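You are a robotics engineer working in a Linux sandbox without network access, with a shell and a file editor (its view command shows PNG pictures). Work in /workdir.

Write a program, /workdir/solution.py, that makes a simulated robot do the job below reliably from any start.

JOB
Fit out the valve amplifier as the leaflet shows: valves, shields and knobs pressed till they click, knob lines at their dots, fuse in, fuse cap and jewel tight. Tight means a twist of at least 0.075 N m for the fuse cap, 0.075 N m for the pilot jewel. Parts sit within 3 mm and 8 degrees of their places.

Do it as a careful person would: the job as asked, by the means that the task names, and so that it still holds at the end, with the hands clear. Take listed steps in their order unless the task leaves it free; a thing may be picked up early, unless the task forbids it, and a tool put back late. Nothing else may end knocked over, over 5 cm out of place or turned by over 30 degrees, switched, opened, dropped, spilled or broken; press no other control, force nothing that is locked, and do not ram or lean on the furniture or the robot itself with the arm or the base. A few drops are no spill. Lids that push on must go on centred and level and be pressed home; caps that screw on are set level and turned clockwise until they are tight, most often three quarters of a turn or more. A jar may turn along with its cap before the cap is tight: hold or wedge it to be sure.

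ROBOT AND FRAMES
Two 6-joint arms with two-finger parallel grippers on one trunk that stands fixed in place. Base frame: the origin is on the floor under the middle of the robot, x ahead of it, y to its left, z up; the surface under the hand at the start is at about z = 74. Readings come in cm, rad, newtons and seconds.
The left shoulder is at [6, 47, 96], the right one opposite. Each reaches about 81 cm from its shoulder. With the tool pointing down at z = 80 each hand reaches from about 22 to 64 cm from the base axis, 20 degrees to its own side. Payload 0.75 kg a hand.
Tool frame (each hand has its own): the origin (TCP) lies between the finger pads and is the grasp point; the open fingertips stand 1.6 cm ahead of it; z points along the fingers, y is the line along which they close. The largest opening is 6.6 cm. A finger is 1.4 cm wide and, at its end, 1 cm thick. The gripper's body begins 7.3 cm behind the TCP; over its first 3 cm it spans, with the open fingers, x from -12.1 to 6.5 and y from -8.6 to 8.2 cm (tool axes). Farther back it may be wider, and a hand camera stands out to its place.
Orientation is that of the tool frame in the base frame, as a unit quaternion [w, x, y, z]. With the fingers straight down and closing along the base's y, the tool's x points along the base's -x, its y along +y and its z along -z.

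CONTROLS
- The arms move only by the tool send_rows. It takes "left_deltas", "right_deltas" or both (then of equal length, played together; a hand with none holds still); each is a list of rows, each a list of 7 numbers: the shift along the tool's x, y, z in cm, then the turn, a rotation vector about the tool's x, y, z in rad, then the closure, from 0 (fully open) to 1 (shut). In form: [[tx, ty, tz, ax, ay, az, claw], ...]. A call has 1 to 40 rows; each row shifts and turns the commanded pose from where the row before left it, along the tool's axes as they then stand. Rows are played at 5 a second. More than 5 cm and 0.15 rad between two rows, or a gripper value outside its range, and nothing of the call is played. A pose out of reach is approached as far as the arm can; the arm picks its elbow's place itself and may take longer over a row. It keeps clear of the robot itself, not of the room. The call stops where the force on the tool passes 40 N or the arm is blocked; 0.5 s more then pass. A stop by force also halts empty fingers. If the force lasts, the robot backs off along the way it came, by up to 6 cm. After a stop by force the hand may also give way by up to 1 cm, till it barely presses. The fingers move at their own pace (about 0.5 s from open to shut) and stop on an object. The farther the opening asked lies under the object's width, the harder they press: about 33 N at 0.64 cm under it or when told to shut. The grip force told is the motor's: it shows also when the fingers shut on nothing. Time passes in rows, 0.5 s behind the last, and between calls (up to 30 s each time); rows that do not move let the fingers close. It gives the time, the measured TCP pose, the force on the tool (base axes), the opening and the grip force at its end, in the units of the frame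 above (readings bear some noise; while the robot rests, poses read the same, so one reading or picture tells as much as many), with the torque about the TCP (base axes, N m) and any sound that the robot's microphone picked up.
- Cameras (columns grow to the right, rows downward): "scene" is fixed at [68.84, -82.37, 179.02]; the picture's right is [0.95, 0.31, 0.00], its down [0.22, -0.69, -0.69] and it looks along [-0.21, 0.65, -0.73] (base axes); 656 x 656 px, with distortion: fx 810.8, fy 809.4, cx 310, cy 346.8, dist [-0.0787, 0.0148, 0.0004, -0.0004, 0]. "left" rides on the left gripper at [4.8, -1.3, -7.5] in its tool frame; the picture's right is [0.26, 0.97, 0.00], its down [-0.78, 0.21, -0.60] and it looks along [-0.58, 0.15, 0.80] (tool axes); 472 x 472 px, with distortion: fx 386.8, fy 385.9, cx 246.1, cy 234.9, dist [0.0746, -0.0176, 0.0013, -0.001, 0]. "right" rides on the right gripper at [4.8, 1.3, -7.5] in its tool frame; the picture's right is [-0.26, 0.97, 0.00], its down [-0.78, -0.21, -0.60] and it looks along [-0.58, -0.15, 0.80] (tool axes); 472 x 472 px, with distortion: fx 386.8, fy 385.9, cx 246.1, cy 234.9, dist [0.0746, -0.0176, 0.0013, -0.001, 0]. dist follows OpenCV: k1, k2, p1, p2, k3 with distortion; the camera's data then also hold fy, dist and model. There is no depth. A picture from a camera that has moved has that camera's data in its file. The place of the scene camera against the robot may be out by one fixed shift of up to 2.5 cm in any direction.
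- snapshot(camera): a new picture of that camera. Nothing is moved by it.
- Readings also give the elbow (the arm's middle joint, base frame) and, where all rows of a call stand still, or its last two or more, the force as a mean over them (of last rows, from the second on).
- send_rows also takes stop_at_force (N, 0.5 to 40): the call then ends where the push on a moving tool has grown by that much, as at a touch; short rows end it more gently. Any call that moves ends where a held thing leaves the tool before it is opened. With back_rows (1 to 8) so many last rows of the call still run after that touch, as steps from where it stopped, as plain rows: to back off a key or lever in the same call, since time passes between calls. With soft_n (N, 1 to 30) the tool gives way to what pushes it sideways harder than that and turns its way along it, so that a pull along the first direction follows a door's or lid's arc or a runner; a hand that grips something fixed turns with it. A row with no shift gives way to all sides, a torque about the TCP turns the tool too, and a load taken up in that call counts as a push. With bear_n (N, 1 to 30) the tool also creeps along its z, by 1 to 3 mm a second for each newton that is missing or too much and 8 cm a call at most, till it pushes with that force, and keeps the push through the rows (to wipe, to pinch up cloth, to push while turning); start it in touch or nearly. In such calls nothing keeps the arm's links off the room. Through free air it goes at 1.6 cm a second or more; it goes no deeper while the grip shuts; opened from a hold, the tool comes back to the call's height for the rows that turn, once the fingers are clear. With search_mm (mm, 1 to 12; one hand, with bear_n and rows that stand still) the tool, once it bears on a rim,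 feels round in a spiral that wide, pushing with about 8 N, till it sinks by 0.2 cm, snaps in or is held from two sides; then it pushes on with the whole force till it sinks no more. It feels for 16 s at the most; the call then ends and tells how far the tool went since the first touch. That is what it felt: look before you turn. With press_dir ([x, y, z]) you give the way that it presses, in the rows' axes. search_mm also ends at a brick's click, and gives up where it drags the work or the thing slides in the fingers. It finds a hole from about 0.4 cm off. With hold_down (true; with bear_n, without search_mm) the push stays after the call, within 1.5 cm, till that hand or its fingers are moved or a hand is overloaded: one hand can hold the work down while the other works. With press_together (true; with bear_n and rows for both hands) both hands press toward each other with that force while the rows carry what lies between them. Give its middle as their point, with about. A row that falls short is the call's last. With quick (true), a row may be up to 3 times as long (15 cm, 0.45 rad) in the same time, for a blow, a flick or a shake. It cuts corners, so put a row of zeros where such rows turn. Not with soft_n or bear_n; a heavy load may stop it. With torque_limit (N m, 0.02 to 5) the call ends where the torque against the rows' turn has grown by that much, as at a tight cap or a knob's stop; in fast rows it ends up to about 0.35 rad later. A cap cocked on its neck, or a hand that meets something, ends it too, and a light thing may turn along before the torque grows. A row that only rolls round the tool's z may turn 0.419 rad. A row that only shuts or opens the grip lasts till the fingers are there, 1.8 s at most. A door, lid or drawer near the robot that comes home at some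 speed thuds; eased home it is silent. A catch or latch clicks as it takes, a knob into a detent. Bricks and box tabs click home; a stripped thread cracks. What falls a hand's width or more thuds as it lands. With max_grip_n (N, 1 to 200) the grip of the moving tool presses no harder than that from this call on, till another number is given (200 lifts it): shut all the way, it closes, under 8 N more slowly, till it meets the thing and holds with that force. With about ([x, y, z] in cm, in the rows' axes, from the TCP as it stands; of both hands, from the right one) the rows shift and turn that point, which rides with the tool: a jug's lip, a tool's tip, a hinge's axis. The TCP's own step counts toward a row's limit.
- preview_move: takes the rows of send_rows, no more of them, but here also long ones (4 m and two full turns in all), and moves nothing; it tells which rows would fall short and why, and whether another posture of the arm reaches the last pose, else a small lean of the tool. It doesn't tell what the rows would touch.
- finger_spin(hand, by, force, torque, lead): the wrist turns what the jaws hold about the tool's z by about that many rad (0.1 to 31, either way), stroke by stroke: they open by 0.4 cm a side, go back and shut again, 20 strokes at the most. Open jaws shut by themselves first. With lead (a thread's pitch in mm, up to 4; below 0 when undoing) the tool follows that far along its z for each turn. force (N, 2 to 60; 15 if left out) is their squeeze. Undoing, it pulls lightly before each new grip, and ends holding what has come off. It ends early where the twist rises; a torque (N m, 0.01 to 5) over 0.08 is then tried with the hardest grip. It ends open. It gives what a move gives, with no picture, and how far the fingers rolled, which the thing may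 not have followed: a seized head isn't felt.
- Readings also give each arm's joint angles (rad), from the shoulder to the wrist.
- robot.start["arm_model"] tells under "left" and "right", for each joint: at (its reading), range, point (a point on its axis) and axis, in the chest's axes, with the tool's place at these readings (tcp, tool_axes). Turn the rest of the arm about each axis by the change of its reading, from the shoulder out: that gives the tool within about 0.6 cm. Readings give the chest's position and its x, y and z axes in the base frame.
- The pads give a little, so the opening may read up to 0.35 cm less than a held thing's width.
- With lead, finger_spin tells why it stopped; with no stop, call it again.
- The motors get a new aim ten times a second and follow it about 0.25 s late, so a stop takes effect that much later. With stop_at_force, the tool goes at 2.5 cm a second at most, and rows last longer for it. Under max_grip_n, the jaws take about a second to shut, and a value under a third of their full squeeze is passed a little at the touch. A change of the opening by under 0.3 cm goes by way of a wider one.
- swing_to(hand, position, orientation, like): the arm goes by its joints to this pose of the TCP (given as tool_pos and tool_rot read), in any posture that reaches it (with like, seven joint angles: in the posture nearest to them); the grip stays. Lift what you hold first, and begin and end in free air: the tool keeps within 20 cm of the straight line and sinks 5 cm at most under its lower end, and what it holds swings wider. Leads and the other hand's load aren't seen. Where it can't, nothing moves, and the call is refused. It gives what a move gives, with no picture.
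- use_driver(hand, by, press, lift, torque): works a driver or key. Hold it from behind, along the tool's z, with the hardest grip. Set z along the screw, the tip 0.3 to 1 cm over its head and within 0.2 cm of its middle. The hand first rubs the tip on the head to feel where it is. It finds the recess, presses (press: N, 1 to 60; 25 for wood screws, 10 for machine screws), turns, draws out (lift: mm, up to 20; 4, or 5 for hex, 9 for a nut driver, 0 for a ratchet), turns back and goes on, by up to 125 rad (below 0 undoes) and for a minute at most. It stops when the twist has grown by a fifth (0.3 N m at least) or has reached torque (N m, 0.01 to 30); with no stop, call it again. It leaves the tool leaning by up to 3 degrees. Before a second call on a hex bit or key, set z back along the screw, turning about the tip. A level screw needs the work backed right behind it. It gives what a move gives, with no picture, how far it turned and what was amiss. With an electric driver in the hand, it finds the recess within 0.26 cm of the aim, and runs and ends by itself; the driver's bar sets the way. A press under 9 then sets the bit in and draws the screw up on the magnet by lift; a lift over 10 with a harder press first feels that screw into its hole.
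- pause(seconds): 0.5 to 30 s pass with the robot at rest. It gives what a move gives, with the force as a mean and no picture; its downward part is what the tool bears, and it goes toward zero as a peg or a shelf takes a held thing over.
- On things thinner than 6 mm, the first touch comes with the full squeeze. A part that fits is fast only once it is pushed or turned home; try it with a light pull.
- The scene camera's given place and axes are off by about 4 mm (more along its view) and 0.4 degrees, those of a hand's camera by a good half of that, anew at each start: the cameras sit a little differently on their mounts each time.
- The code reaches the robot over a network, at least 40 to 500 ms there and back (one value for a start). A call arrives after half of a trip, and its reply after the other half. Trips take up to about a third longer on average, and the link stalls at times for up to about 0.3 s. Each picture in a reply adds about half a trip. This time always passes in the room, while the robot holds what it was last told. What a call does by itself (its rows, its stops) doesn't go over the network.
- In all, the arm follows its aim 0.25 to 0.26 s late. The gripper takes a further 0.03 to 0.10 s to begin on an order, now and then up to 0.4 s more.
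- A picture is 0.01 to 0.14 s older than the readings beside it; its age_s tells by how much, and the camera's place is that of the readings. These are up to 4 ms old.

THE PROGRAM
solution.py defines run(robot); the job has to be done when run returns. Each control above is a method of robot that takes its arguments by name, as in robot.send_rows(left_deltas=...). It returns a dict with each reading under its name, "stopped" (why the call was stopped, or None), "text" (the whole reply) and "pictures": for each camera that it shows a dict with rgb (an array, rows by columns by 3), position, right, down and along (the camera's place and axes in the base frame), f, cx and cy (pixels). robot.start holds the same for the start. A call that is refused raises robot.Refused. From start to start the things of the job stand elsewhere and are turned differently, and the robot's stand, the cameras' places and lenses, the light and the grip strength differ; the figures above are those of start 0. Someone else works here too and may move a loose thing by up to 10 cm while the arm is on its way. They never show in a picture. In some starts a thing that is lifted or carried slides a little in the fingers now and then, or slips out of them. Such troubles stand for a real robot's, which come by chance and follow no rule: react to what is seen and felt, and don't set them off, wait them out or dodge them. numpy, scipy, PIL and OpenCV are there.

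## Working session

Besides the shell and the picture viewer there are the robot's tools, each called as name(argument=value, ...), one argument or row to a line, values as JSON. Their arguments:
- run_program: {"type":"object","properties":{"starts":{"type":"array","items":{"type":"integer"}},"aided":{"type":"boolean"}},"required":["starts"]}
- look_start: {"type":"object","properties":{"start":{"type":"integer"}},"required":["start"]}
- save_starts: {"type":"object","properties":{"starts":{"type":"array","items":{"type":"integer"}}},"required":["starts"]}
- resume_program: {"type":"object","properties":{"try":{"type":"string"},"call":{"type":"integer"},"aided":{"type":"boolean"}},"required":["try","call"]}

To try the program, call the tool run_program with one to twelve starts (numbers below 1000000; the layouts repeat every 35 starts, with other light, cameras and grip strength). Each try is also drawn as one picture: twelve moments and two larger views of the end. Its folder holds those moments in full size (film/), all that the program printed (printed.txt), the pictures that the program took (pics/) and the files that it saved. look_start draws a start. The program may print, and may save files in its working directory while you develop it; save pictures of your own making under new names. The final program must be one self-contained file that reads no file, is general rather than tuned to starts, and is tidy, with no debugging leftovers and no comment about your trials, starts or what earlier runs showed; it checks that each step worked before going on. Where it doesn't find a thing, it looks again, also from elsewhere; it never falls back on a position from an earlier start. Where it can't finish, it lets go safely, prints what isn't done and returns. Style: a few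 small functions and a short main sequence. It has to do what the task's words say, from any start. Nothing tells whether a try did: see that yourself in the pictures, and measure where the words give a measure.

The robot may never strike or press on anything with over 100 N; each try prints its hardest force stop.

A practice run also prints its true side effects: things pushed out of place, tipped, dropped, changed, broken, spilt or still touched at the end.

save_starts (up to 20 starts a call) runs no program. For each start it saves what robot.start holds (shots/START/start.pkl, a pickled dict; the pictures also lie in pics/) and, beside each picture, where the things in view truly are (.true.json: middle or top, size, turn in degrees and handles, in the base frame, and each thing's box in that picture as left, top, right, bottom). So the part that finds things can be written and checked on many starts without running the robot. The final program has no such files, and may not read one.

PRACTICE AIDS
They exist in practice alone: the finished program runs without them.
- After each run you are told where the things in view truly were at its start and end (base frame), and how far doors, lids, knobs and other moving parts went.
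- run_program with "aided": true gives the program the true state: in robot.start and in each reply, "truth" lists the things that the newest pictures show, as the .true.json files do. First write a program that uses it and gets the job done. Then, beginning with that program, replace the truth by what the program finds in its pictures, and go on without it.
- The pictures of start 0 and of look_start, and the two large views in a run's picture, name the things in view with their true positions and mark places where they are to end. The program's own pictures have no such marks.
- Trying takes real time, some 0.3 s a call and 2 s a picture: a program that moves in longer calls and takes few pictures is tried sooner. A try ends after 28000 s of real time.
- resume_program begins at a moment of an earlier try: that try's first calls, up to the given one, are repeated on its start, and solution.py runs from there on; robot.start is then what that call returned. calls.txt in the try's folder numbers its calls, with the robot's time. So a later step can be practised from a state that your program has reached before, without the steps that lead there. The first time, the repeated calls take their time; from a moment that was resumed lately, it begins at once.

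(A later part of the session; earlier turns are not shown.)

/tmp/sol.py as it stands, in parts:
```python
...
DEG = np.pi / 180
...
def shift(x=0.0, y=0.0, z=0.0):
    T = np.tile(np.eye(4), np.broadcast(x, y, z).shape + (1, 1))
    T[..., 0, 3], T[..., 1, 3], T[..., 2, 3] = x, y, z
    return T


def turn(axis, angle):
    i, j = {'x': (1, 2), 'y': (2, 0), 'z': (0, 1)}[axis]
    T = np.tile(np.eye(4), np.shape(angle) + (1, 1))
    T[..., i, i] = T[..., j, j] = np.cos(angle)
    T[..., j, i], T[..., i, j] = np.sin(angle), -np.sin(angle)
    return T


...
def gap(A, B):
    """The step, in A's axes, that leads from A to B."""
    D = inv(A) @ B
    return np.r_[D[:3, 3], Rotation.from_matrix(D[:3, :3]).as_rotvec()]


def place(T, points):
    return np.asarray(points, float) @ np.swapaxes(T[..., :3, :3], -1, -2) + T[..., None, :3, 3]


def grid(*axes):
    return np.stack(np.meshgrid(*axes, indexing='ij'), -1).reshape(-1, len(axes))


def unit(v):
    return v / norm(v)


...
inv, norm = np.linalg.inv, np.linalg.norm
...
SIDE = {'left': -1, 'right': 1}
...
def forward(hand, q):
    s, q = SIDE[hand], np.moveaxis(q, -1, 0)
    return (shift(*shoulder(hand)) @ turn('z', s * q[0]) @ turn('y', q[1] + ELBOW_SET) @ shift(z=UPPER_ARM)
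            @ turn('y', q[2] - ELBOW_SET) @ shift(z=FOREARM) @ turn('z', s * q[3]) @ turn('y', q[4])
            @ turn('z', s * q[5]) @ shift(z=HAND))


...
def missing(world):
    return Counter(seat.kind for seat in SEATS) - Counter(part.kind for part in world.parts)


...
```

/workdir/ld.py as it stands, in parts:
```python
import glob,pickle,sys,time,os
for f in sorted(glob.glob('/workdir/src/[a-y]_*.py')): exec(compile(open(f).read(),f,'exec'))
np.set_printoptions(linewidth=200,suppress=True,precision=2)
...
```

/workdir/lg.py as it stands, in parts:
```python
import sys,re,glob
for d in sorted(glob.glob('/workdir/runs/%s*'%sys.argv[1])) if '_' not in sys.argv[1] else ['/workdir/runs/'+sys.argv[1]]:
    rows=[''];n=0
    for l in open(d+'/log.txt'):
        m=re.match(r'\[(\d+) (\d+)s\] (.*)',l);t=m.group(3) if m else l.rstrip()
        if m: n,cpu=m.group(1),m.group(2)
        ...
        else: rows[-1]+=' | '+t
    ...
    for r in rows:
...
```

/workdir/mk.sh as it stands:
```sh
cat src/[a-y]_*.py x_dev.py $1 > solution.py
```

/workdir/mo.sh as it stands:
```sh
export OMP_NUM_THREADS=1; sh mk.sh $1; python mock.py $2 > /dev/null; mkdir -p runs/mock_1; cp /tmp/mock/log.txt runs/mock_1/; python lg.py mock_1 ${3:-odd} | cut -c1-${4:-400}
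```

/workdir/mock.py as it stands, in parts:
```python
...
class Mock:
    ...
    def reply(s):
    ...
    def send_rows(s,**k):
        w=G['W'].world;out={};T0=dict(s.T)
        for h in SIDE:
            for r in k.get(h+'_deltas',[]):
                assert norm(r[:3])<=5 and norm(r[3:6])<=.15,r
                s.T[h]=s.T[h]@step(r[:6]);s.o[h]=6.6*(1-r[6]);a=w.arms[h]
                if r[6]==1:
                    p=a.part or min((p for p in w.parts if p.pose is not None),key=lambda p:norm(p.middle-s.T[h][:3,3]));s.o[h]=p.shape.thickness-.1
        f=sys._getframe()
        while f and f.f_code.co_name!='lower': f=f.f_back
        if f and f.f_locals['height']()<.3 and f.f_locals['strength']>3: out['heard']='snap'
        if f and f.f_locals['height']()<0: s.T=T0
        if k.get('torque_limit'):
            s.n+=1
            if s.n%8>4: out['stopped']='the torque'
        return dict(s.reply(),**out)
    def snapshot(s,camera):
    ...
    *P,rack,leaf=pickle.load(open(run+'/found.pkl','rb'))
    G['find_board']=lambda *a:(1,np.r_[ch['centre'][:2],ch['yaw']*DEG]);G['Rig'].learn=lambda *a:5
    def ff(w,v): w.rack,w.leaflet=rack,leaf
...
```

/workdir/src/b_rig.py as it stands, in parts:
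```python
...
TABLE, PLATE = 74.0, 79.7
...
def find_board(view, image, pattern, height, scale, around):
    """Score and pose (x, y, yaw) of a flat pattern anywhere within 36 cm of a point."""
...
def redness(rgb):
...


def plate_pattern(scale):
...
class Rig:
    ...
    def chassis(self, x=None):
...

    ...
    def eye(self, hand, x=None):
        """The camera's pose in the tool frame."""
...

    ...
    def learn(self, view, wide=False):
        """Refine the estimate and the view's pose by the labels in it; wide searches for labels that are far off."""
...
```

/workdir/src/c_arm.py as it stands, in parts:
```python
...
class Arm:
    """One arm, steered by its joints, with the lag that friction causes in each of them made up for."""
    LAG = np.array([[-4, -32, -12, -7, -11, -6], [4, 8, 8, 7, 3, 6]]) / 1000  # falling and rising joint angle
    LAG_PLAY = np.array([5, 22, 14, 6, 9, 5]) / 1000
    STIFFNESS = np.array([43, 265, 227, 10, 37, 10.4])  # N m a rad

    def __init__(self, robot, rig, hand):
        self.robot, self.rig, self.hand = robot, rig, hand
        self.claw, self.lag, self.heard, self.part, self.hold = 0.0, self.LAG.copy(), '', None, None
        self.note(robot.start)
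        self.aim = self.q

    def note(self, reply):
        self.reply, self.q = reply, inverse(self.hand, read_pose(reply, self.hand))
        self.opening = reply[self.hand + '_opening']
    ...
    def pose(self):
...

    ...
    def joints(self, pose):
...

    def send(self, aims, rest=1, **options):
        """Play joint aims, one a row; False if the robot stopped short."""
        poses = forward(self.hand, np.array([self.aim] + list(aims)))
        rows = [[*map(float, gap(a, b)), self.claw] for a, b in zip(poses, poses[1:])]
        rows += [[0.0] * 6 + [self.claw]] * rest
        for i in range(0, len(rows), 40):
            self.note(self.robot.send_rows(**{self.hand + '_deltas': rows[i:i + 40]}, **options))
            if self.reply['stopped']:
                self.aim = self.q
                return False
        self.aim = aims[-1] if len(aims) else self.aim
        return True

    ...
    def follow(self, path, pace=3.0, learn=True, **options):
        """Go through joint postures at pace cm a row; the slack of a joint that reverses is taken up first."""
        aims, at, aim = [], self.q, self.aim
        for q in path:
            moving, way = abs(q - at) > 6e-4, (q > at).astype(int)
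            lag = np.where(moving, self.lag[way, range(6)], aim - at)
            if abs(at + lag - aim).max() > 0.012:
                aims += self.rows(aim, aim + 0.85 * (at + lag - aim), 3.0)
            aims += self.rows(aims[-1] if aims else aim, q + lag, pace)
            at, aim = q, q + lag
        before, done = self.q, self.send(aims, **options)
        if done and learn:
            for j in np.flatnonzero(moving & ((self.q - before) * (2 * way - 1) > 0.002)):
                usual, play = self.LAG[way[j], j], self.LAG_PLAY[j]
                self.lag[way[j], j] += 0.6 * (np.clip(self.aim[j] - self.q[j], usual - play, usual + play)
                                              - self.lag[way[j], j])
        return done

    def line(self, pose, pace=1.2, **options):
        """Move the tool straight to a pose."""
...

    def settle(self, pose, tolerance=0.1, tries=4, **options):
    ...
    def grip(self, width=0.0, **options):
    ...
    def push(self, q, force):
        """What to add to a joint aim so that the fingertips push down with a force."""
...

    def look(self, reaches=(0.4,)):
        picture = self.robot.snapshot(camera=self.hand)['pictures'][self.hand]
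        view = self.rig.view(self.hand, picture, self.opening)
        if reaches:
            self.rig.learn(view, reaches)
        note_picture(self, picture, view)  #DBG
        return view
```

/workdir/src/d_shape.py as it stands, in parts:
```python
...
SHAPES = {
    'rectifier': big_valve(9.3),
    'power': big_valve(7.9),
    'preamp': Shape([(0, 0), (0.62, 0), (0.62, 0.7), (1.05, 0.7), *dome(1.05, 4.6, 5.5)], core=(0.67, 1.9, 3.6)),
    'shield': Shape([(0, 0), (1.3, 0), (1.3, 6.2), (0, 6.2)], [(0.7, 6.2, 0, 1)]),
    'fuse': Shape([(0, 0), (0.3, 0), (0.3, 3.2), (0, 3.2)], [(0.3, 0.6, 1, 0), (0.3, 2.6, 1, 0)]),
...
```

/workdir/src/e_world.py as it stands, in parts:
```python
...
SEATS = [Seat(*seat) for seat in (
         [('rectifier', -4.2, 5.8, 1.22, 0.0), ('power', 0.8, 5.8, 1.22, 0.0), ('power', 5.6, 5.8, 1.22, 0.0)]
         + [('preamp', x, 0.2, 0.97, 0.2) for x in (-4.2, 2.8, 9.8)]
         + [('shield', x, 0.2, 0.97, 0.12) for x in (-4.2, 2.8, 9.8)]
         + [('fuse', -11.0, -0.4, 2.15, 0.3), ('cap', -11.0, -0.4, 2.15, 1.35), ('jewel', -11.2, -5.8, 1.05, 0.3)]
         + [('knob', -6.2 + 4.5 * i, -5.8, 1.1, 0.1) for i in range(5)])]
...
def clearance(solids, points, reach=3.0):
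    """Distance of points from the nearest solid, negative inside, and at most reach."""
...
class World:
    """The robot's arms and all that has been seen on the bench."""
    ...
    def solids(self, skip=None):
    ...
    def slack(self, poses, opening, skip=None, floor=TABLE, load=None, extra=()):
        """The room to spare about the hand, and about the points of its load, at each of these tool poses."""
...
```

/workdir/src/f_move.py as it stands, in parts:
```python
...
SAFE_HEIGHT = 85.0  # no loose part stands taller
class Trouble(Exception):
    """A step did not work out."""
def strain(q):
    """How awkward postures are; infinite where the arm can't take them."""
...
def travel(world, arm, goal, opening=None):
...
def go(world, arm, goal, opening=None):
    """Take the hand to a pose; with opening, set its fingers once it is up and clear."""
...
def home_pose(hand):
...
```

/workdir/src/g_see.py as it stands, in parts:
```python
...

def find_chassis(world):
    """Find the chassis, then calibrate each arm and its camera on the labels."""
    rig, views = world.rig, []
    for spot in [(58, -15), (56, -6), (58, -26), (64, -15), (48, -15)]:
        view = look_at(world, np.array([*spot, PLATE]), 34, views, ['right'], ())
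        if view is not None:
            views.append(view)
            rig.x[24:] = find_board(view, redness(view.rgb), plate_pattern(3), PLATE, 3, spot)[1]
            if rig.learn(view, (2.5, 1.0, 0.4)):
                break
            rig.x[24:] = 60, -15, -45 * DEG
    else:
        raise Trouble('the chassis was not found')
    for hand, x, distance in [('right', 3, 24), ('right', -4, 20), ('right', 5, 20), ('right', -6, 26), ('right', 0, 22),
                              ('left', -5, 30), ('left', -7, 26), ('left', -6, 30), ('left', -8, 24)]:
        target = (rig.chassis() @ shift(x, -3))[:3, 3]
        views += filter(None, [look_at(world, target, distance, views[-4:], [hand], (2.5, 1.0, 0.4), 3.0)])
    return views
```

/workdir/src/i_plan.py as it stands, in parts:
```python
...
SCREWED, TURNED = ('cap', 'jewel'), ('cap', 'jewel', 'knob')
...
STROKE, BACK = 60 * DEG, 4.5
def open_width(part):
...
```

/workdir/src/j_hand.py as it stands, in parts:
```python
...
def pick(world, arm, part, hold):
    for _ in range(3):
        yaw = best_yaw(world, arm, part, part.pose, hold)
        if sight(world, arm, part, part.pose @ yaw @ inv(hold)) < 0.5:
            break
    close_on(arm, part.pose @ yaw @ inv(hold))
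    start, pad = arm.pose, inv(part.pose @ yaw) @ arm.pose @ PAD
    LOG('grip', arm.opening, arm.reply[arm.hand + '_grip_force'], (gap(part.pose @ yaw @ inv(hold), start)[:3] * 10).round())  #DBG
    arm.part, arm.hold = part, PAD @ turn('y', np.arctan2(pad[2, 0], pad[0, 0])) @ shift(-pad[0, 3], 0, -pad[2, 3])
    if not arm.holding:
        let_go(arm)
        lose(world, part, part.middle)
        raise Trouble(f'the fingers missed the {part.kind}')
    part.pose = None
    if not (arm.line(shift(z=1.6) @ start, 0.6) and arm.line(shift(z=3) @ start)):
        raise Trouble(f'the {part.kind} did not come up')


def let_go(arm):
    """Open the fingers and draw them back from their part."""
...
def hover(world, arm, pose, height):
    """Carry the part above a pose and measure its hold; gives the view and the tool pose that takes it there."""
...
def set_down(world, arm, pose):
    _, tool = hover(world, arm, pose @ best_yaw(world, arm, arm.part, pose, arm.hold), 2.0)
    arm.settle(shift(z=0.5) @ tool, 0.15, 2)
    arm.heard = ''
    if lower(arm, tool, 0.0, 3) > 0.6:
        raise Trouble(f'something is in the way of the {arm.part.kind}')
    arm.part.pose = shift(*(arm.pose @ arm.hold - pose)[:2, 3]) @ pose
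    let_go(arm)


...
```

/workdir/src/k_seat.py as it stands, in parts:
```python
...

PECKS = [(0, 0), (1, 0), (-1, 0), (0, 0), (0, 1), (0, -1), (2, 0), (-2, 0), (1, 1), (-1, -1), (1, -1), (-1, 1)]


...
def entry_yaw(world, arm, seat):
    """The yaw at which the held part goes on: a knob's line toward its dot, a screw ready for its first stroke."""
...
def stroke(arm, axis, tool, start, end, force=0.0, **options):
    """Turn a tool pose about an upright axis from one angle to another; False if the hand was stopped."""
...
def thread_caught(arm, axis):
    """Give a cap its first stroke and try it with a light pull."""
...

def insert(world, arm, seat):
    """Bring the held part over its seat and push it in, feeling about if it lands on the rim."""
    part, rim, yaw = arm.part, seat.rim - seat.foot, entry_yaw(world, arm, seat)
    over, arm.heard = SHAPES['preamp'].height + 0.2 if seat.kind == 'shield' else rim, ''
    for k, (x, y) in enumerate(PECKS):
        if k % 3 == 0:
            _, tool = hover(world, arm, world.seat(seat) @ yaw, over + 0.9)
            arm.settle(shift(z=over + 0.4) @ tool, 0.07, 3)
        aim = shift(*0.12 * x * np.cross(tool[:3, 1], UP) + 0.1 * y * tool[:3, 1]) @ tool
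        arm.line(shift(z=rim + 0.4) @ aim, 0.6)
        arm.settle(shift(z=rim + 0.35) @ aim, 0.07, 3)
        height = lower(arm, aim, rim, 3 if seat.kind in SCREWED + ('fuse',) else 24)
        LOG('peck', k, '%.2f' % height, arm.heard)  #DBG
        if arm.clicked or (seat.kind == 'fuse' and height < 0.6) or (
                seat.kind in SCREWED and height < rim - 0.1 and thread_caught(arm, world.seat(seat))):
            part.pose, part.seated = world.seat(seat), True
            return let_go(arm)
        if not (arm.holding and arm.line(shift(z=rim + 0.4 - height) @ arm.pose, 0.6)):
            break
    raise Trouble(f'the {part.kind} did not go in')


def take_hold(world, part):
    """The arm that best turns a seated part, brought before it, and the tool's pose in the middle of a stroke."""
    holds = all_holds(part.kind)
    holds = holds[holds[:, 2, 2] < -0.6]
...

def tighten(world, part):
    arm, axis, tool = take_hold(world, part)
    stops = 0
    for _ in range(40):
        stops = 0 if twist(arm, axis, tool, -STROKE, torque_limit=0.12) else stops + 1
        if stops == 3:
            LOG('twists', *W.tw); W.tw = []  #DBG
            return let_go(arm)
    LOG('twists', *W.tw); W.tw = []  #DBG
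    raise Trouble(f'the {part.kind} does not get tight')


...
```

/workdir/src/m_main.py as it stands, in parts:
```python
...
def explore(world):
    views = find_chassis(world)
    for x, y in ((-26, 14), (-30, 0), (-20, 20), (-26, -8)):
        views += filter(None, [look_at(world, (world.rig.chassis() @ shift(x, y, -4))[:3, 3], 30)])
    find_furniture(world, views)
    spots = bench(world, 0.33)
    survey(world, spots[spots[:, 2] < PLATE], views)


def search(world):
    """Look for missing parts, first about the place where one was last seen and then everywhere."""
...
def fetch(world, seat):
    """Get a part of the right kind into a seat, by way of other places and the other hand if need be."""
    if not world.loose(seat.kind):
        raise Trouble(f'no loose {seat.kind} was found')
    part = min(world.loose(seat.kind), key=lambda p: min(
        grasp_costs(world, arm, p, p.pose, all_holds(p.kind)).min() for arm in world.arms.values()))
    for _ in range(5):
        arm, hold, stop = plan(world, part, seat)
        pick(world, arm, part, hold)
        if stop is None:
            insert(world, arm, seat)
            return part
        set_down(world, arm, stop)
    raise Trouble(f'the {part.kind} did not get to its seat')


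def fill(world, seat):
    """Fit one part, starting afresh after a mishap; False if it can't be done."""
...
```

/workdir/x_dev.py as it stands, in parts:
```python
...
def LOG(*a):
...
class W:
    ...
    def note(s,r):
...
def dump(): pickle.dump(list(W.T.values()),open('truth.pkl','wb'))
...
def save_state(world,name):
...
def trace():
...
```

```bash
cd /workdir && export OMP_NUM_THREADS=1 && cat > ed.py <<'EOF'
import re
def sub(f,old,new,n=1):
    f='/workdir/src/'+f+'.py';s=open(f).read();assert s.count(old)>=1,(f,old);assert n==0 or s.count(old)==n,(f,old,s.count(old));open(f,'w').write(s.replace(old,new))
def redef(f,name,new):
    """replace a top-level function (or a method if name starts with a dot)"""
    f='/workdir/src/'+f+'.py';s=open(f).read();ind='    ' if name[0]=='.' else '';name=name.lstrip('.')
    m=re.search(r'^%sdef %s\(.*?(?=\n\n+%s[^ \n]|\n\n+[^ \n]|\n*\Z)'%(ind,name,ind),s,re.S|re.M);assert m,(f,name)
    open(f,'w').write(s[:m.start()]+new.strip('\n')+s[m.end():])
EOF
python - <<'EOF'
from ed import *
redef('c_arm','.send','''
    def send(self, aims, rest=1, pace=3.0, **options):
        """Play joint aims, at most pace cm a row; False if the robot stopped short."""
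        poses = forward(self.hand, np.array([self.aim] + [q for a, b in zip([self.aim, *aims], aims)
                                                          for q in self.rows(a, b, pace)]))
        rows = [[*map(float, gap(a, b)), self.claw] for a, b in zip(poses, poses[1:])]
        rows += [[0.0] * 6 + [self.claw]] * rest
        for i in range(0, len(rows), 40):
            self.note(self.robot.send_rows(**{self.hand + '_deltas': rows[i:i + 40]}, **options))
            if self.reply['stopped']:
                self.aim = self.q
                return False
        self.aim = aims[-1] if len(aims) else self.aim
        return True
''')
sub('c_arm','''                aims += self.rows(aim, aim + 0.85 * (at + lag - aim), 3.0)
            aims += self.rows(aims[-1] if aims else aim, q + lag, pace)
            at, aim = q, q + lag
        before, done = self.q, self.send(aims, **options)''','''                aims.append(aim + 0.85 * (at + lag - aim))
            aims += self.rows(aims[-1] if aims else aim, q + lag, pace)
            at, aim = q, q + lag
        before, done = self.q, self.send(aims, pace=4.2, **options)''')
sub('c_arm','''def send(self, aims, rest=1, pace=3.0, **options):
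        """Play joint aims, at most pace cm a row;''','''def send(self, aims, rest=1, **options):
        """Play joint aims, one a row where they lie close enough;''')
sub('c_arm','self.rows(a, b, pace)]))','self.rows(a, b, 4.2)]))')
sub('c_arm','self.send(aims, pace=4.2, **options)','self.send(aims, **options)')
sub('c_arm','''    def look(self, reaches=(0.4,)):''','''    def look(self, wide=False):''')
sub('c_arm','''        if reaches:
            self.rig.learn(view, reaches)
''','''        self.rig.learn(view, wide)
''')
redef('f_move','look_at','''
def look_at(world, target, distance, earlier=(), hands=SIDE, wide=False):
    """Take a picture of a point from a new direction; wide is for calibrating, with the wrist in a new posture."""
    slant, bearing, roll = (grid([5, 18, 30, 42, 54], np.arange(0, 360, 30), np.arange(0, 360, 20)) * DEG).T
    cameras = (shift(*target) @ turn('z', bearing) @ turn('y', slant) @ shift(z=distance) @ turn('x', np.pi)
               @ turn('z', roll) @ turn('x', -10 * DEG))
    rays = target + (cameras[:, :3, 3] - target) * np.linspace(0.15, 0.7, 10)[:, None, None]
    base, options = 3 * (slant - 27 * DEG) ** 2 + 4 * (clearance(world.solids(), rays).min(0) < 0.8), []
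    for view in earlier:
        near = norm(cameras[:, :3, 3] - target - distance * unit(view.pose[:3, 3] - target), axis=1) / distance
        base = base + 3 * np.exp(-(near / 0.45) ** 2)
    for hand in hands:
        arm, poses = world.arms[hand], cameras @ inv(world.rig.eye(hand))
        q = arm.joints(poses)
        cost = base + 0.5 * strain(q) + 0.1 * abs(q - arm.q).sum(-1)
        for view in earlier:
            cost = cost + 3 * wide * (view.hand == hand) * np.exp(-((q - view.q)[:, 3:] ** 2).sum(-1))
        best = np.argsort(cost)[:150]
        free = world.slack(poses[best], 6.6, None, SAFE_HEIGHT) > 1.0
        options += [(cost[i], i, arm.hand, poses[i]) for i in best[free] if cost[i] < np.inf][:1]
    if not options:
        return look_at(world, target, distance + 3, earlier, hands, wide) if distance < 29 else None
    *_, hand, pose = min(options, key=lambda option: option[0])
    travel(world, world.arms[hand], pose, 6.6)
    return world.arms[hand].look(wide)
''')
redef('g_see','find_chassis','''
def find_chassis(world):
    """Look about till the chassis shows, with its labels where they belong."""
    rig, views = world.rig, []
    for spot in [(58, -15), (56, -6), (58, -26), (64, -15), (48, -15)]:
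        for view in filter(None, [look_at(world, np.array([*spot, PLATE]), 34, views, ['right'])]):
            views.append(view)
            guess, rig.x[24:] = rig.x[24:].copy(), find_board(view, redness(view.rgb), plate_pattern(3), PLATE, 3, spot)[1]
            if rig.learn(view, True):
                return views
            rig.x[24:] = guess
    raise Trouble('the chassis was not found')


def calibrate(world, hand, count):
    """Look at the labels from ever other sides till so many pictures have shown them well."""
    views = []
    for x, distance in [(-5, 28), (3, 24), (-4, 20), (5, 20), (-6, 26), (0, 22), (-8, 24), (-6, 30), (-7, 26), (-3, 30)]:
        x, distance = (min(x, -5), max(distance, 24)) if hand == 'left' else (x, distance)
        views += filter(None, [look_at(world, (world.rig.chassis() @ shift(x, -3))[:3, 3], distance, views[-4:], [hand], True)])
        if sum(view.labels > 0 for view in views) == count:
            return [view for view in views if view.labels]
    raise Trouble(f'the {hand} camera does not make out the labels on the chassis')
''')
sub('m_main','''    views = find_chassis(world)
''','''    views = find_chassis(world)[-1:] + calibrate(world, 'right', 5) + calibrate(world, 'left', 4)
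''')
redef('j_hand','lower','''
def lower(arm, tool, rim, gentle, firm):
    """Feel the way down to a pose, pushing gently at a rim that high above it and firmly once past that.

    Gives how far the foot of the held part ends from its place."""
    lag, force = np.where(np.arange(6) == 1, arm.lag[1], 0.5 * (arm.aim - arm.q)), 0.0
    miss = ((arm.pose - tool) @ arm.hold)[:3, 3]
    for _ in range(30):
        height = miss[2]
        if height > rim:
            lag = lag + np.clip(0.6 * (arm.joints(shift(z=height) @ tool) - arm.q), -0.004, 0.004)
        q = arm.joints(shift(z=height - 0.25) @ tool)
        moved = arm.send([q + lag + arm.push(q, np.maximum(force - 3 * Arm.SUPPLE, 0))])
        miss = ((arm.pose - tool) @ arm.hold)[:3, 3]
        LOG('  f', force, (miss * 10).round(1), 'F', np.round(arm.reply[arm.hand + '_contact_force']), arm.heard)  #DBG
        force += 3.0 * (height - miss[2] < 0.1)
        if not moved or arm.clicked or force > np.interp(rim - miss[2], [0.05, 0.3], [gentle, firm]) or (
                norm(miss[:2]) > 0.7 or miss[2] < -0.5):
            break
    arm.send([arm.q + np.where(np.arange(6) == 1, arm.lag[1], 0.5 * lag)])
    return miss
''')
sub('c_arm','''  # N m a rad
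''','''  # N m a rad
    SUPPLE = STIFFNESS < 100
''')
sub('j_hand','lower(arm, tool, 0.0, 3) > 0.6','lower(arm, tool, 0.0, 3, 3)[2] > 0.6')
sub('k_seat','''PECKS = [(0, 0), (1, 0), (-1, 0), (0, 0), (0, 1), (0, -1), (2, 0), (-2, 0), (1, 1), (-1, -1), (1, -1), (-1, 1)]
''','''PUSHES = {'rectifier': (9, 21), 'power': (9, 21), 'preamp': (12, 21), 'shield': (6, 15), 'knob': (6, 15)}  # N
SPOTS = grid(*[np.arange(-12, 13) * 0.03] * 2, [0])  # where a seat may be, about where it is thought to be
''')
redef('k_seat','insert','''
def insert(world, arm, seat):
    """Bring the held part over its seat and push it in; if it lands on the rim, try the likeliest other spot."""
    part, rim, yaw = arm.part, seat.rim - seat.foot, entry_yaw(world, arm, seat)
    over, arm.heard = SHAPES['preamp'].height + 0.2 if seat.kind == 'shield' else rim, ''
    odds, height = np.exp(-(norm(SPOTS, axis=1) / 0.19) ** 2), rim
    for k in range(24):
        if k % 8 == 0 or height < rim - 0.3:
            _, tool = hover(world, arm, world.seat(seat) @ yaw, over + 0.9)
            arm.settle(shift(z=over + 0.4) @ tool, 0.07, 3)
        spot = SPOTS[(np.exp(-(norm(SPOTS - SPOTS[:, None], axis=-1) / 0.09) ** 2) @ odds).argmax()]
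        aim = shift(*spot) @ tool
        arm.line(shift(z=rim + 0.4) @ aim, 0.6)
        arm.settle(shift(z=rim + 0.35) @ aim, 0.06, 3)
        x, y, height = lower(arm, aim, rim, *PUSHES.get(seat.kind, (3, 3)))
        LOG('peck', k, '%.0f,%.0f,%.0f' % (10 * (spot[0] + x), 10 * (spot[1] + y), 10 * height), arm.heard)  #DBG
        if arm.clicked or (seat.kind == 'fuse' and height < 0.6) or (
                seat.kind in SCREWED and height < rim - 0.15 and thread_caught(arm, world.seat(seat))):
            part.pose, part.seated = world.seat(seat), True
            return let_go(arm)
        odds *= 1 - 0.85 * np.exp(-(norm(SPOTS - spot - [x, y, 0], axis=1) / 0.08) ** 2)
        if not (arm.holding and arm.line(shift(z=rim + 0.4 - height) @ arm.pose, 0.6)):
            break
    raise Trouble(f'the {part.kind} did not go in')
''')
redef('k_seat','twist','''
def twist(arm, axis, tool, angle):
    """Grip a seated part and turn it by one stroke; gives the torque that it held against that."""
    now = inv(axis) @ arm.pose @ inv(tool) @ axis
    stroke(arm, axis, tool, np.arctan2(now[1, 0], now[0, 0]), -angle / 2)
    arm.settle(axis @ turn('z', -angle / 2) @ inv(axis) @ tool, 0.12, 2)
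    arm.grip()
    if not arm.holding:
        raise Trouble(f'the fingers missed the {arm.part.kind}')
    before=arm.pose  #DBG
    stroke(arm, axis, tool, -angle / 2, angle / 2, 3.0, rest=2)
    torque = arm.reply[arm.hand + '_wrist_torque'][2]
    p1,q1,o1=arm.pose,arm.q,arm.opening  #DBG
    if not arm.clicked:
        lower(arm, arm.pose, 1.0, 15, 15)
    arm.grip(open_width(arm.part))
    W.tw.append('%d:%d/%d/%d%s' % (norm(gap(before, p1)[3:]) / DEG, 100*(torque - arm.reply[arm.hand + '_wrist_torque'][2]), 1000*(arm.q-q1)[5], -1000*(p1[:3,:3]@gap(p1,arm.pose)[3:])[2], '' if o1>1.5 else 'X'))  #DBG
    return torque - arm.reply[arm.hand + '_wrist_torque'][2]
''')
redef('k_seat','tighten','''
def tighten(world, part):
    arm, axis, tool = take_hold(world, part)
    torques = []
    while len(torques) < 23:
        torques.append(twist(arm, axis, tool, -STROKE))
    LOG('twists', *W.tw); W.tw = []  #DBG
    return let_go(arm)
''')
sub('e_world',"('rectifier', -4.2, 5.8, 1.22, 0.0), ('power', 0.8, 5.8, 1.22, 0.0), ('power', 5.6, 5.8, 1.22, 0.0)","('rectifier', -4.2, 5.8, 1.15, 0.0), ('power', 0.8, 5.8, 1.15, 0.0), ('power', 5.6, 5.8, 1.15, 0.0)")
EOF
cat > e15.py <<'EOF'
def run(robot):
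    robot=W(robot);W.world=world=World(robot)
    try:
        explore(world);LOG('found',dict(missing(world)),[(p.kind[:3],round(float(p.score),2)) for p in world.parts[-4:]]);save_state(world,'s')
        for i,seat in enumerate(SEATS):
            LOG('=====',i,seat.kind)
            if not fill(world,seat):
                LOG('FAILED');W.fails=getattr(W,'fails',0)+1
                if W.fails>1 or W.n>1500 or any(a.part for a in world.arms.values()): break
            save_state(world,'s%d'%i)
        for arm in world.arms.values(): go(world,arm,home_pose(arm.hand))
        W.last=robot.snapshot(camera='scene').get('truth');LOG('END')
    except Exception: trace()
    finally: dump()
EOF
sed -i "s/    for _ in range(5):\n        try/XX/" src/m_main.py; python - <<'EOF'
from ed import *
sub('m_main','''    for _ in range(5):
        try:''','''    for _ in range(3):
        try:''')
s=open('mock.py').read()
s=s.replace("f.f_locals['height']()<.3 and f.f_locals['strength']>3","f.f_locals['miss'][2]<.5 and f.f_locals['firm']>3").replace("f.f_locals['height']()<0","f.f_locals['miss'][2]<0.1").replace("G['Rig'].learn=lambda *a:5","G['Rig'].learn=lambda s,v,*a:setattr(v,'labels',9) or 9")
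open('mock.py','w').write(s)
EOF
sh mo.sh e15.py 1 all 300
```

```text
## mock_1 928 calls 36 s
 | found {} [('kno', 1.0), ('pre', 1.0), ('shi', 1.0), ('kno', 1.0)]
0 rectifier@53 | 6.3 l30/7.3>r15/6.0 | S.60 [0 0 0] e3,-1,1 t0/0 | H.60 [0 0 0] | 3.2 r15/6.0 | S.60 [0 0 0] | H.60 [0 0 0] | p0 0,0,2 snapsnap
1 power@101 | 6.3 l0/4.3>r30/4.3 | S.60 [0 0 0] e4,-2,1 t0/0 | H.60 [0 0 0] | 3.8 r30/4.3 | S.60 [0 0 0] | H.60 [0 0 0] | p0 0,0,2 snapsnap
2 power@150 | 4.5 r38/6.1 | S.60 [0 0 0] e6,1,0 t0/0 | H.60 [0 0 0] | p0 0,0,2 snapsnap
3 preamp@176 | 3.0 r15/3.0 | S.60 [0 0 0] e6,1,2 t0/0 | H.60 [0 0 0] | p0 0,0,1 snapsnap
4 preamp@201 | 2.9 r8/3.0 | S.60 [0 0 0] e6,0,1 t0/0 | H.60 [0 0 0] | p0 0,0,1 snapsnap
5 preamp@225 | 3.0 r15/3.9 | S.60 [0 0 0] e6,0,-1 t0/0 | H.60 [0 0 0] | p0 0,0,1 snapsnap
6 shield@250 | 4.3 r38/3.4 | S.60 [0 0 0] e4,-1,-1 t0/0 | H.60 [0 0 0] | p0 0,0,2 snapsnap
7 shield@275 | 3.3 r22/3.4 | S.60 [0 0 0] e5,-1,0 t0/0 | H.60 [0 0 0] | p0 0,0,2 snapsnap
8 shield@300 | 3.4 r22/5.3 | S.60 [0 0 0] e7,-1,-1 t0/0 | H.60 [0 0 0] | p0 0,0,2 snapsnap
9 fuse@325 | 4.2 r0/2.6 | S.60 [0 0 0] e5,0,-1 t0/0 | H.60 [0 0 0] | p0 0,0,-1 
10 cap@357 | 5.0 r22/1.2 | S.60 [0 0 0] | H.60 [0 0 0] | p0 0,0,-1  | pull 0.90 | twists 60:0/0/0 60:0/0/0 60:0/0/0 60:0/0/0 60:0/0/0 60:0/0/0 60:0/0/0 60:0/0/0 60:0/0/0 60:0/0/0 60:0/0/0 60:0/0/0 60:0/0/0 60:0/0/0 60:0/0/0 60:0/0/0 60:0/0/0 60:0/0/0 60:0/0/0 60:0/0/0 60:0/0/0 60:0/0/0 60:0/0/0
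11 jewel@509 | 3.9 r0/0.9 | S.60 [0 0 0] | H.60 [0 0 0] | p0 0,0,1  | pull 0.74 | twists 59:0/0/0 59:0/0/0 59:0/0/0 59:0/0/0 59:0/0/0 59:0/0/0 59:0/0/0 59:0/0/0 59:0/0/0 59:0/0/0 59:0/0/0 59:0/0/0 59:0/0/0 59:0/0/0 59:0/0/0 59:0/0/0 59:0/0/0 59:0/0/0 59:0/0/0 59:0/0/0 59:0/0/0 59:0/0/0 59:0/0/0
12 knob@661 | 3.4 r0/1.1 | S.60 [0 0 0] e5,-3,1 t0/0 | H.60 [0 0 0] | line 85.94366926962348 1 | H.60 [0 0 0] | p0 0,0,1 snapsnap | dot 0 1.00 9 
13 knob@694 | 3.4 r0/1.1 | S.60 [0 0 0] e4,-2,1 t0/0 | H.60 [0 0 0] | line 0.0 1 | H.60 [0 0 0] | p0 0,0,1 snapsnap | dot 86 1.00 9  | twists 42:0/0/0 42:0/0/0 snap | dot 86 1.00 9  | twists 42:0/0/0 42:0/0/0 snap | dot 0 1.00 9 
14 knob@765 | 3.8 r0/1.1 | S.60 [0 0 0] e3,-1,0 t0/0 | H.60 [0 0 0] | line 85.94366926962348 1 | H.60 [0 0 0] | p0 0,0,1 snapsnap | dot 0 1.00 9 
15 knob@797 | 3.8 r0/1.1 | S.60 [0 0 0] e3,-1,-1 t0/0 | H.60 [0 0 0] | line 85.94366926962348 1 | H.60 [0 0 0] | p0 0,0,1 snapsnap | dot 86 1.00 9  | twists 42:0/0/0 42:0/0/0 snap | dot 0 1.00 9 
16 knob@848 | 16.4 r-98/1.1L>l-90/1.1L>r-45/1.1 | S.60 [0 0 0] e4,0,0 t90/87 | H.60 [0 0 0] | 11.9 l-90/1.1L>r-45/1.1 | S.60 [0 0 0] | H.60 [0 0 0] | 7.7 r-45/1.1 | 7.7 r-45/1.1 | S.60 [0 0 0] | H.60 [0 0 0] | line 0.0 1 | H.60 [0 0 0] | p0 0,0,1 snapsnap | dot 0 1.00 9  | EXC W.last=robot.snapshot(
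```

run_program(
  starts=[0,1,34,2,3],
  aided=true,
)

```text
start 0: the program ran to its end; ended at 382 s after 164 calls; force stops 0; side effects: none; picture: runs/032_start0/film.png
truly, at the start (base frame, cm): amplifier chassis middle [56.0, -10.9, 79.7], turned -50.0 degrees; glass fuse middle [39.6, 11.0, 76.0], turned -45.0 degrees; rectifier valve middle [53.7, 17.3, 79.1], turned -45.0 degrees; power valve middle [34.0, 29.3, 77.9], turned 67.0 degrees; power valve middle [57.6, 26.6, 77.9], turned -97.0 degrees; preamp valve middle [39.0, 18.4, 77.6], turned -45.0 degrees; valve shield middle [37.6, 24.6, 77.1], turned -36.0 degrees; preamp valve middle [43.0, 14.4, 77.6], turned -45.0 degrees; valve shield middle [46.4, 17.8, 78.7], turned -45.0 degrees; preamp valve middle [47.0, 10.5, 77.6], turned -45.0 degrees; valve shield middle [50.3, 13.9, 78.7], turned -45.0 degrees; pointer knob middle [28.8, 8.2, 76.4], turned -45.0 degrees; pointer knob middle [27.8, 1.9, 74.8], turned -121.0 degrees; pointer knob middle [34.6, -4.0, 74.8], turned -149.0 degrees; pointer knob middle [32.2, 11.6, 76.4], turned -45.0 degrees; pointer knob middle [36.2, 7.6, 76.4], turned -45.0 degrees
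truly, at the end (base frame, cm): amplifier chassis middle [56.0, -10.9, 79.7], turned -50.0 degrees; glass fuse middle [39.5, 11.1, 76.0], turned -44.0 degrees; rectifier valve middle [24.7, 13.4, 78.6], turned -166.0 degrees; power valve middle [34.0, 29.3, 77.9], turned 67.0 degrees; power valve middle [57.6, 26.6, 77.9], turned -97.0 degrees; preamp valve middle [38.8, 18.5, 77.6], turned -44.0 degrees; valve shield middle [37.6, 24.6, 77.1], turned -36.0 degrees; preamp valve middle [42.8, 14.6, 77.6], turned -44.0 degrees; valve shield middle [46.2, 18.0, 78.7], turned -44.0 degrees; preamp valve middle [46.8, 10.7, 77.6], turned -44.0 degrees; valve shield middle [50.2, 14.1, 78.7], turned -44.0 degrees; pointer knob middle [28.7, 8.2, 76.4], turned -44.0 degrees; pointer knob middle [27.8, 1.9, 74.8], turned -121.0 degrees; pointer knob middle [34.6, -4.0, 74.8], turned -149.0 degrees; pointer knob middle [32.1, 11.6, 76.4], turned -44.0 degrees; pointer knob middle [36.1, 7.7, 76.4], turned -44.0 degrees
no way to take the rectifier to its seat; trying again
the power is no longer where it was; trying again
the power is no longer where it was; trying again
the fingers missed the power; trying again

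start 1: the program ran to its end; ended at 1419 s after 853 calls; force stops 0; side effects: none; picture: runs/032_start1/film.png
truly, at the start (base frame, cm): amplifier chassis middle [56.4, -23.4, 79.7], turned -48.0 degrees; glass fuse middle [39.6, -3.1, 76.0], turned -45.0 degrees; rectifier valve middle [59.9, 8.2, 78.6], turned -65.0 degrees; power valve middle [41.8, 23.2, 77.9], turned 86.0 degrees; power valve middle [49.8, 7.1, 78.4], turned -45.0 degrees; preamp valve middle [39.0, 4.2, 77.6], turned -45.0 degrees; valve shield middle [36.6, 15.6, 77.1], turned -166.0 degrees; preamp valve middle [43.0, 0.3, 77.6], turned -45.0 degrees; valve shield middle [46.4, 3.7, 78.7], turned -45.0 degrees; preamp valve middle [47.0, -3.7, 77.6], turned -45.0 degrees; valve shield middle [50.3, -0.3, 78.7], turned -45.0 degrees; pointer knob middle [26.4, -9.4, 75.0], turned 122.0 degrees; pointer knob middle [32.8, -9.9, 76.4], turned -45.0 degrees; pointer knob middle [36.8, -13.9, 76.4], turned -45.0 degrees; pointer knob middle [32.2, -2.5, 76.4], turned -45.0 degrees; pointer knob middle [36.2, -6.5, 76.4], turned -45.0 degrees
truly, at the end (base frame, cm): amplifier chassis middle [56.0, -23.6, 79.7], turned -46.0 degrees; glass fuse middle [48.2, -15.9, 81.2], turned -61.0 degrees; rectifier valve middle [57.3, -16.5, 84.5], turned -171.0 degrees; power valve middle [60.7, -20.1, 83.7], turned 85.0 degrees; power valve middle [64.1, -23.6, 83.7], turned -14.0 degrees; preamp valve middle [53.3, -20.4, 82.7], turned -60.0 degrees; valve shield middle [53.3, -20.4, 82.9], turned -166.0 degrees; preamp valve middle [58.1, -25.4, 82.7], turned -61.0 degrees; valve shield middle [58.1, -25.5, 82.9], turned -62.0 degrees; preamp valve middle [63.0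, -30.5, 82.7], turned -16.0 degrees; valve shield middle [63.0, -30.5, 82.9], turned -61.0 degrees; pointer knob middle [26.4, -9.4, 75.0], turned 122.0 degrees; pointer knob middle [32.9, -9.8, 76.4], turned -45.0 degrees; pointer knob middle [36.8, -13.7, 76.4], turned -45.0 degrees; pointer knob middle [32.3, -2.4, 76.4], turned -45.0 degrees; pointer knob middle [36.3, -6.4, 76.4], turned -45.0 degrees
the cap is no longer where it was; trying again
the fingers missed the jewel; trying again
the fingers missed the jewel; trying again
the fingers missed the jewel; trying again

start 34: the program ran to its end; ended at 1947 s after 1185 calls; force stops 0; side effects: amp knob1 is still touched; picture: runs/032_start34/film.png
truly, at the start (base frame, cm): amplifier chassis middle [58.2, -9.3, 79.7], turned -47.0 degrees; glass fuse middle [39.6, 11.0, 76.0], turned -45.0 degrees; rectifier valve middle [64.3, 18.1, 78.6], turned -116.0 degrees; power valve middle [38.5, 31.5, 75.6], turned 43.0 degrees; power valve middle [66.6, 24.0, 77.9], turned -169.0 degrees; preamp valve middle [39.0, 18.4, 77.6], turned -45.0 degrees; valve shield middle [38.8, 26.1, 77.1], turned 155.0 degrees; preamp valve middle [43.0, 14.4, 77.6], turned -45.0 degrees; valve shield middle [46.4, 17.8, 78.7], turned -45.0 degrees; preamp valve middle [47.0, 10.5, 77.6], turned -45.0 degrees; valve shield middle [50.3, 13.9, 78.7], turned -45.0 degrees; pointer knob middle [28.9, 8.2, 76.4], turned -45.0 degrees; pointer knob middle [29.0, 0.0, 75.0], turned -53.0 degrees; pointer knob middle [32.3, -4.0, 74.8], turned 76.0 degrees; pointer knob middle [32.2, 11.6, 76.4], turned -45.0 degrees; pointer knob middle [36.2, 7.6, 76.4], turned -45.0 degrees
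truly, at the end (base frame, cm): amplifier chassis middle [58.1, -9.4, 79.7], turned -46.0 degrees; glass fuse middle [50.2, -1.7, 81.2], turned -47.0 degrees; rectifier valve middle [59.4, -2.4, 84.4], turned -162.0 degrees; power valve middle [62.8, -6.0, 83.7], turned -22.0 degrees; power valve middle [66.1, -9.5, 83.7], turned -170.0 degrees; preamp valve middle [55.4, -6.1, 82.7], turned 75.0 degrees; valve shield middle [55.3, -6.2, 82.9], turned -99.0 degrees; preamp valve middle [60.1, -11.2, 82.7], turned -45.0 degrees; valve shield middle [65.0, -16.3, 82.9], turned 60.0 degrees; preamp valve middle [65.0, -16.3, 82.7], turned -46.0 degrees; valve shield middle [60.1, -11.3, 82.9], turned 45.0 degrees; pointer knob middle [28.7, 8.1, 76.4], turned -45.0 degrees; pointer knob middle [24.7, -36.5, 105.2], turned -39.0 degrees; pointer knob middle [32.3, -4.0, 74.8], turned 76.0 degrees; pointer knob middle [32.1, 11.5, 76.4], turned -45.0 degrees; pointer knob middle [36.1, 7.5, 76.4], turned -45.0 degrees
the fingers missed the fuse; trying again
no way to take the knob to its seat; trying again
the hand finds no room at the knob; trying again
the hand finds no room at the knob; trying again
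the hand finds no room at the knob; trying again

start 2: the program ran to its end; ended at 3107 s after 2259 calls; force stops 0; side effects: amp knob3 is still touched; picture: runs/032_start2/film.png
truly, at the start (base frame, cm): amplifier chassis middle [59.4, -26.3, 79.7], turned -46.0 degrees; glass fuse middle [43.1, -6.6, 76.0], turned -45.0 degrees; rectifier valve middle [57.3, -0.4, 79.1], turned -45.0 degrees; power valve middle [49.0, 18.9, 77.9], turned 23.0 degrees; power valve middle [56.5, 11.1, 77.9], turned 80.0 degrees; preamp valve middle [44.2, 13.0, 76.7], turned 90.0 degrees; valve shield middle [46.0, 4.1, 78.7], turned -45.0 degrees; preamp valve middle [46.5, -3.3, 77.6], turned -45.0 degrees; valve shield middle [49.9, 0.1, 78.7], turned -45.0 degrees; preamp valve middle [50.5, -7.2, 77.6], turned -45.0 degrees; valve shield middle [53.9, -3.8, 78.7], turned -45.0 degrees; pointer knob middle [32.4, -9.5, 76.4], turned -45.0 degrees; pointer knob middle [34.7, -18.7, 74.8], turned 156.0 degrees; pointer knob middle [37.8, -21.4, 74.8], turned 44.0 degrees; pointer knob middle [30.1, -1.9, 74.8], turned -116.0 degrees; pointer knob middle [39.7, -10.0, 76.4], turned -45.0 degrees
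truly, at the end (base frame, cm): amplifier chassis middle [59.4, -26.3, 79.7], turned -46.0 degrees; glass fuse middle [51.4, -18.7, 81.2], turned -82.0 degrees; rectifier valve middle [60.5, -19.2, 84.5], turned -39.0 degrees; power valve middle [64.1, -22.7, 83.8], turned 93.0 degrees; power valve middle [67.4, -26.2, 83.8], turned 20.0 degrees; valve shield middle [56.6, -23.1, 82.9], turned -76.0 degrees; preamp valve middle [61.5, -28.2, 82.7], turned -62.0 degrees; valve shield middle [61.5, -28.2, 82.9], turned -31.0 degrees; preamp valve middle [66.3, -33.2, 82.7], turned -44.0 degrees; valve shield middle [66.3, -33.2, 82.9], turned -32.0 degrees; pointer knob middle [32.5, -9.3, 76.4], turned -45.0 degrees; pointer knob middle [54.0, -29.1, 80.6], turned -45.0 degrees; pointer knob middle [37.8, -21.4, 74.8], turned 44.0 degrees; pointer knob middle [24.5, -36.5, 106.6], turned -151.0 degrees; pointer knob middle [50.9, -25.9, 80.7], turned -42.0 degrees; fuse cap middle [51.4, -18.7, 82.1], turned -31.0 degrees
the knob did not go in; trying again
the knob did not go in; trying again
the hand finds no room at the knob; trying again
the hand finds no room at the knob; trying again

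start 3: the program ran to its end; ended at 0 s after 0 calls; force stops 0; side effects: none; picture: runs/032_start3/film.png
truly, at the start (base frame, cm): amplifier chassis middle [56.3, -4.1, 79.7], turned -46.0 degrees; glass fuse middle [39.6, 18.1, 76.0], turned -45.0 degrees; rectifier valve middle [57.3, 20.2, 78.6], turned 118.0 degrees; power valve middle [45.8, 32.2, 78.4], turned -45.0 degrees; power valve middle [49.8, 28.3, 78.4], turned -45.0 degrees; preamp valve middle [42.1, 36.2, 76.7], turned 114.0 degrees; valve shield middle [42.4, 28.8, 78.7], turned -45.0 degrees; preamp valve middle [43.0, 21.5, 77.6], turned -45.0 degrees; valve shield middle [46.4, 24.9, 78.7], turned -45.0 degrees; preamp valve middle [47.0, 17.5, 77.6], turned -45.0 degrees; valve shield middle [50.3, 20.9, 78.7], turned -45.0 degrees; pointer knob middle [25.7, 19.0, 74.8], turned 127.0 degrees; pointer knob middle [32.7, 9.0, 76.4], turned 101.0 degrees; pointer knob middle [30.5, 1.0, 74.8], turned 6.0 degrees; pointer knob middle [27.4, 23.1, 74.8], turned -8.0 degrees; pointer knob middle [36.2, 14.7, 76.4], turned -45.0 degrees
truly, at the end (base frame, cm): amplifier chassis middle [56.3, -4.1, 79.7], turned -46.0 degrees; glass fuse middle [39.6, 18.1, 76.0], turned -45.0 degrees; rectifier valve middle [57.3, 20.2, 78.6], turned 118.0 degrees; power valve middle [45.8, 32.2, 78.4], turned -45.0 degrees; power valve middle [49.8, 28.3, 78.4], turned -45.0 degrees; preamp valve middle [42.1, 36.2, 76.7], turned 114.0 degrees; valve shield middle [42.4, 28.8, 78.7], turned -45.0 degrees; preamp valve middle [43.0, 21.5, 77.6], turned -45.0 degrees; valve shield middle [46.4, 24.9, 78.7], turned -45.0 degrees; preamp valve middle [47.0, 17.5, 77.6], turned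 -45.0 degrees; valve shield middle [50.3, 20.9, 78.7], turned -45.0 degrees; pointer knob middle [25.7, 19.0, 74.8], turned 127.0 degrees; pointer knob middle [32.7, 9.0, 76.4], turned 101.0 degrees; pointer knob middle [30.5, 1.0, 74.8], turned 6.0 degrees; pointer knob middle [27.4, 23.1, 74.8], turned -8.0 degrees; pointer knob middle [36.2, 14.7, 76.4], turned -45.0 degrees
```

```bash
cd /workdir && python lg.py 032_start0 all | cut -c1-900; cat runs/032_start3/log.txt | cut -c1-600; python lg.py 032_start1 all | cut -c1-900
```

```text
## 032_start0 164 calls 101 s
 | found {'rectifier': 1} [('kno', 0.32), ('pre', 0.29), ('kno', 0.26), ('kno', 0.25)]
0 rectifier@51 | searched {} [('knob', (0.25), 'e1,1,1 t0/0'), ('rectifier', (0.22),)] | TROUBLE no way to take the rectifier to its seat | FAILED
1 power@87 | 7.1 l0/6.1>r38/6.1 | S.34 [0 -1 0] | H.27 [0 2 0] | 4.5 r38/5.2 | S.12 [-2 -1 0] | TROUBLE the power is no longer where it was | searched {} [('rectifier', (0.22),), ('power', (0.26),)] | 7.0 l0/6.1>r38/6.1 | S.15 [-3 -6 0] | S.12 [1 -1 0] | TROUBLE the power is no longer where it was | searched {} [('rectifier', (0.22),), ('power', (0.2),)] | 7.1 l0/6.1>r38/6.1 | S.19 [-3 -10 1] | S.22 [0 -1 0] | TROUBLE the fingers missed the power | FAILED | END
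[0 1s] EXC     go(world, other, home_pose(other.hand))   File "solution.py", line 709, in go     up, across, down = find_path(world, arm, goal, opening or 0.0)   File "solution.py", line 696, in find_path     raise Trouble('no free way') <run_path>.Trouble: no free way 
## 032_start1 853 calls 75 s
 | found {} [('shi', 0.32), ('kno', 0.32), ('kno', 0.3), ('kno', 0.33)]
0 rectifier@53 | 6.4 l30/7.3>r15/6.0 | S.26 [-2 -1 -1] e-1,0,-1 t0/0 | H.26 [-4 1 4] e-3,0,3 t4/2 | 3.3 r15/6.0 | S.35 [2 -5 0] e0,1,1 t0/0 | S.46 [0 -1 0] e0,0,1 t0/0 | H.40 [0 1 0] e-1,-1,3 t1/0 | p0 0,0,4 snap
1 power@111 | 6.3 l0/5.2>r30/4.3 | S.39 [0 -1 1] e1,1,2 t0/0 | H.31 [0 -1 0] e0,2,1 t0/0 | 3.8 r30/4.3 | S.43 [-1 0 -2] e0,1,-1 t0/0 | H.44 [0 3 -1] e0,0,2 t1/1 | p0 -1,-2,2 snap
2 power@168 | 4.5 r38/6.1 | S.41 [-3 -2 -2] e-1,-1,0 t0/0 | H.33 [3 1 -2] e-1,0,1 t3/1 | p0 -1,-2,1 snap
3 preamp@201 | 3.0 r15/3.0 | S.42 [-1 0 0] e1,1,0 t0/0 | H.57 [-2 1 0] e-1,-1,2 t0/0 | p0 0,0,2 snap
4 preamp@237 | 2.9 r8/3.0 | S.26 [-1 0 0] e0,0,0 t0/0 | H.52 [0 1 0] e0,0,2 t0/0 | p0 0,0,0 snap
5 preamp@270 | 3.0 r15/3.0 | S.37 [0 -1 1] e1,-1,1 t0/0 | H.56 [-1 0 1] e0,0,2 t0/0 | p0 0,0,3 snap
6 shield@303 | 4.3 r38/3.4 | S.41 [0 1 -1] e1,3,-2 t0/0 | H.35 [-4 2 1] e-2,0,0 t0/1 | p0 1,1,8  | p1 1,0,8  | p2 0,0,1 snap
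7 shield@352 | 3.3 r22/4.4 | S.35 [-3 -2 1] e-1,-1,1 t0/0 | H.36 [1 -2 2] e0,0,0 t1/0 | p0 0,0,0 snap
8 shield@383 | 3.3 r22/4.4 | S.35 [-3 -1 1] e-1,-1,1 t0/0 | H.35 [2 0 1] e1,0,0 t1/1 | p0 0,1,0 snap
9 fuse@415 | 4.2 r0/2.6 | S.41 [-1 0 -1] e0,0,0 t0/0 | H.57 [1 1 -1] e0,0,0 t1/0 | p0 0,0,-3 
10 cap@449 | 4.3 r30/1.2 | sight -0.10 [1 1 0] | TROUBLE the cap is no longer where it was | searched {} [('knob', (0.33), 'e2,2,0 t90/87'), ('cap', (0.44),)] | 5.5 r38/1.2 | S.41 [-1 0 -1] | H.41 [-1 1 -1] | p0 0,2,7  | p1 -1,0,8  | p2 1,0,4  | pull 0.03 | twists 60:-4/17/9 60:7/7/2 60:13/14/11 60:6/-1/3 61:5/6/2 61:0/-3/1 60:4/0/1 60:10/-6/1 60:5/17/8 61:10/3/3 60:12/-1/3 60:24/2/0 61:6/14/1 60:-6/4/4 60:-3/0/0 60:3/8/8 59:29/8/15 59:41/22/19 59:38/13/16 59:31/21/19 59:55/18/18 59:30/17/16 59:34/14/15
11 jewel@659 | 4.0 r0/0.9 | S.32 [0 2 0] | H.31 [0 -1 0] | p0 1,1,3  | pull 0.02 | STOP stopped in row 13 (right hand): the held thing left the tool | STOP stopped in row 14 (right hand): the held thing left the tool | STOP stopped in row 14 (right hand): the held thing left the tool | STOP stopped in row 10 (right hand): the held thing left the tool | STOP stopped in row 8 (right hand): the held thing left the tool | STOP stopped in row 2 (right hand): the held thing left the tool | TROUBLE the fingers missed the jewel | TROUBLE the fingers missed the jewel | STOP stopped in row 2 (right hand): the held thing left the tool | TROUBLE the fingers missed the jewel | FAILED | END
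```

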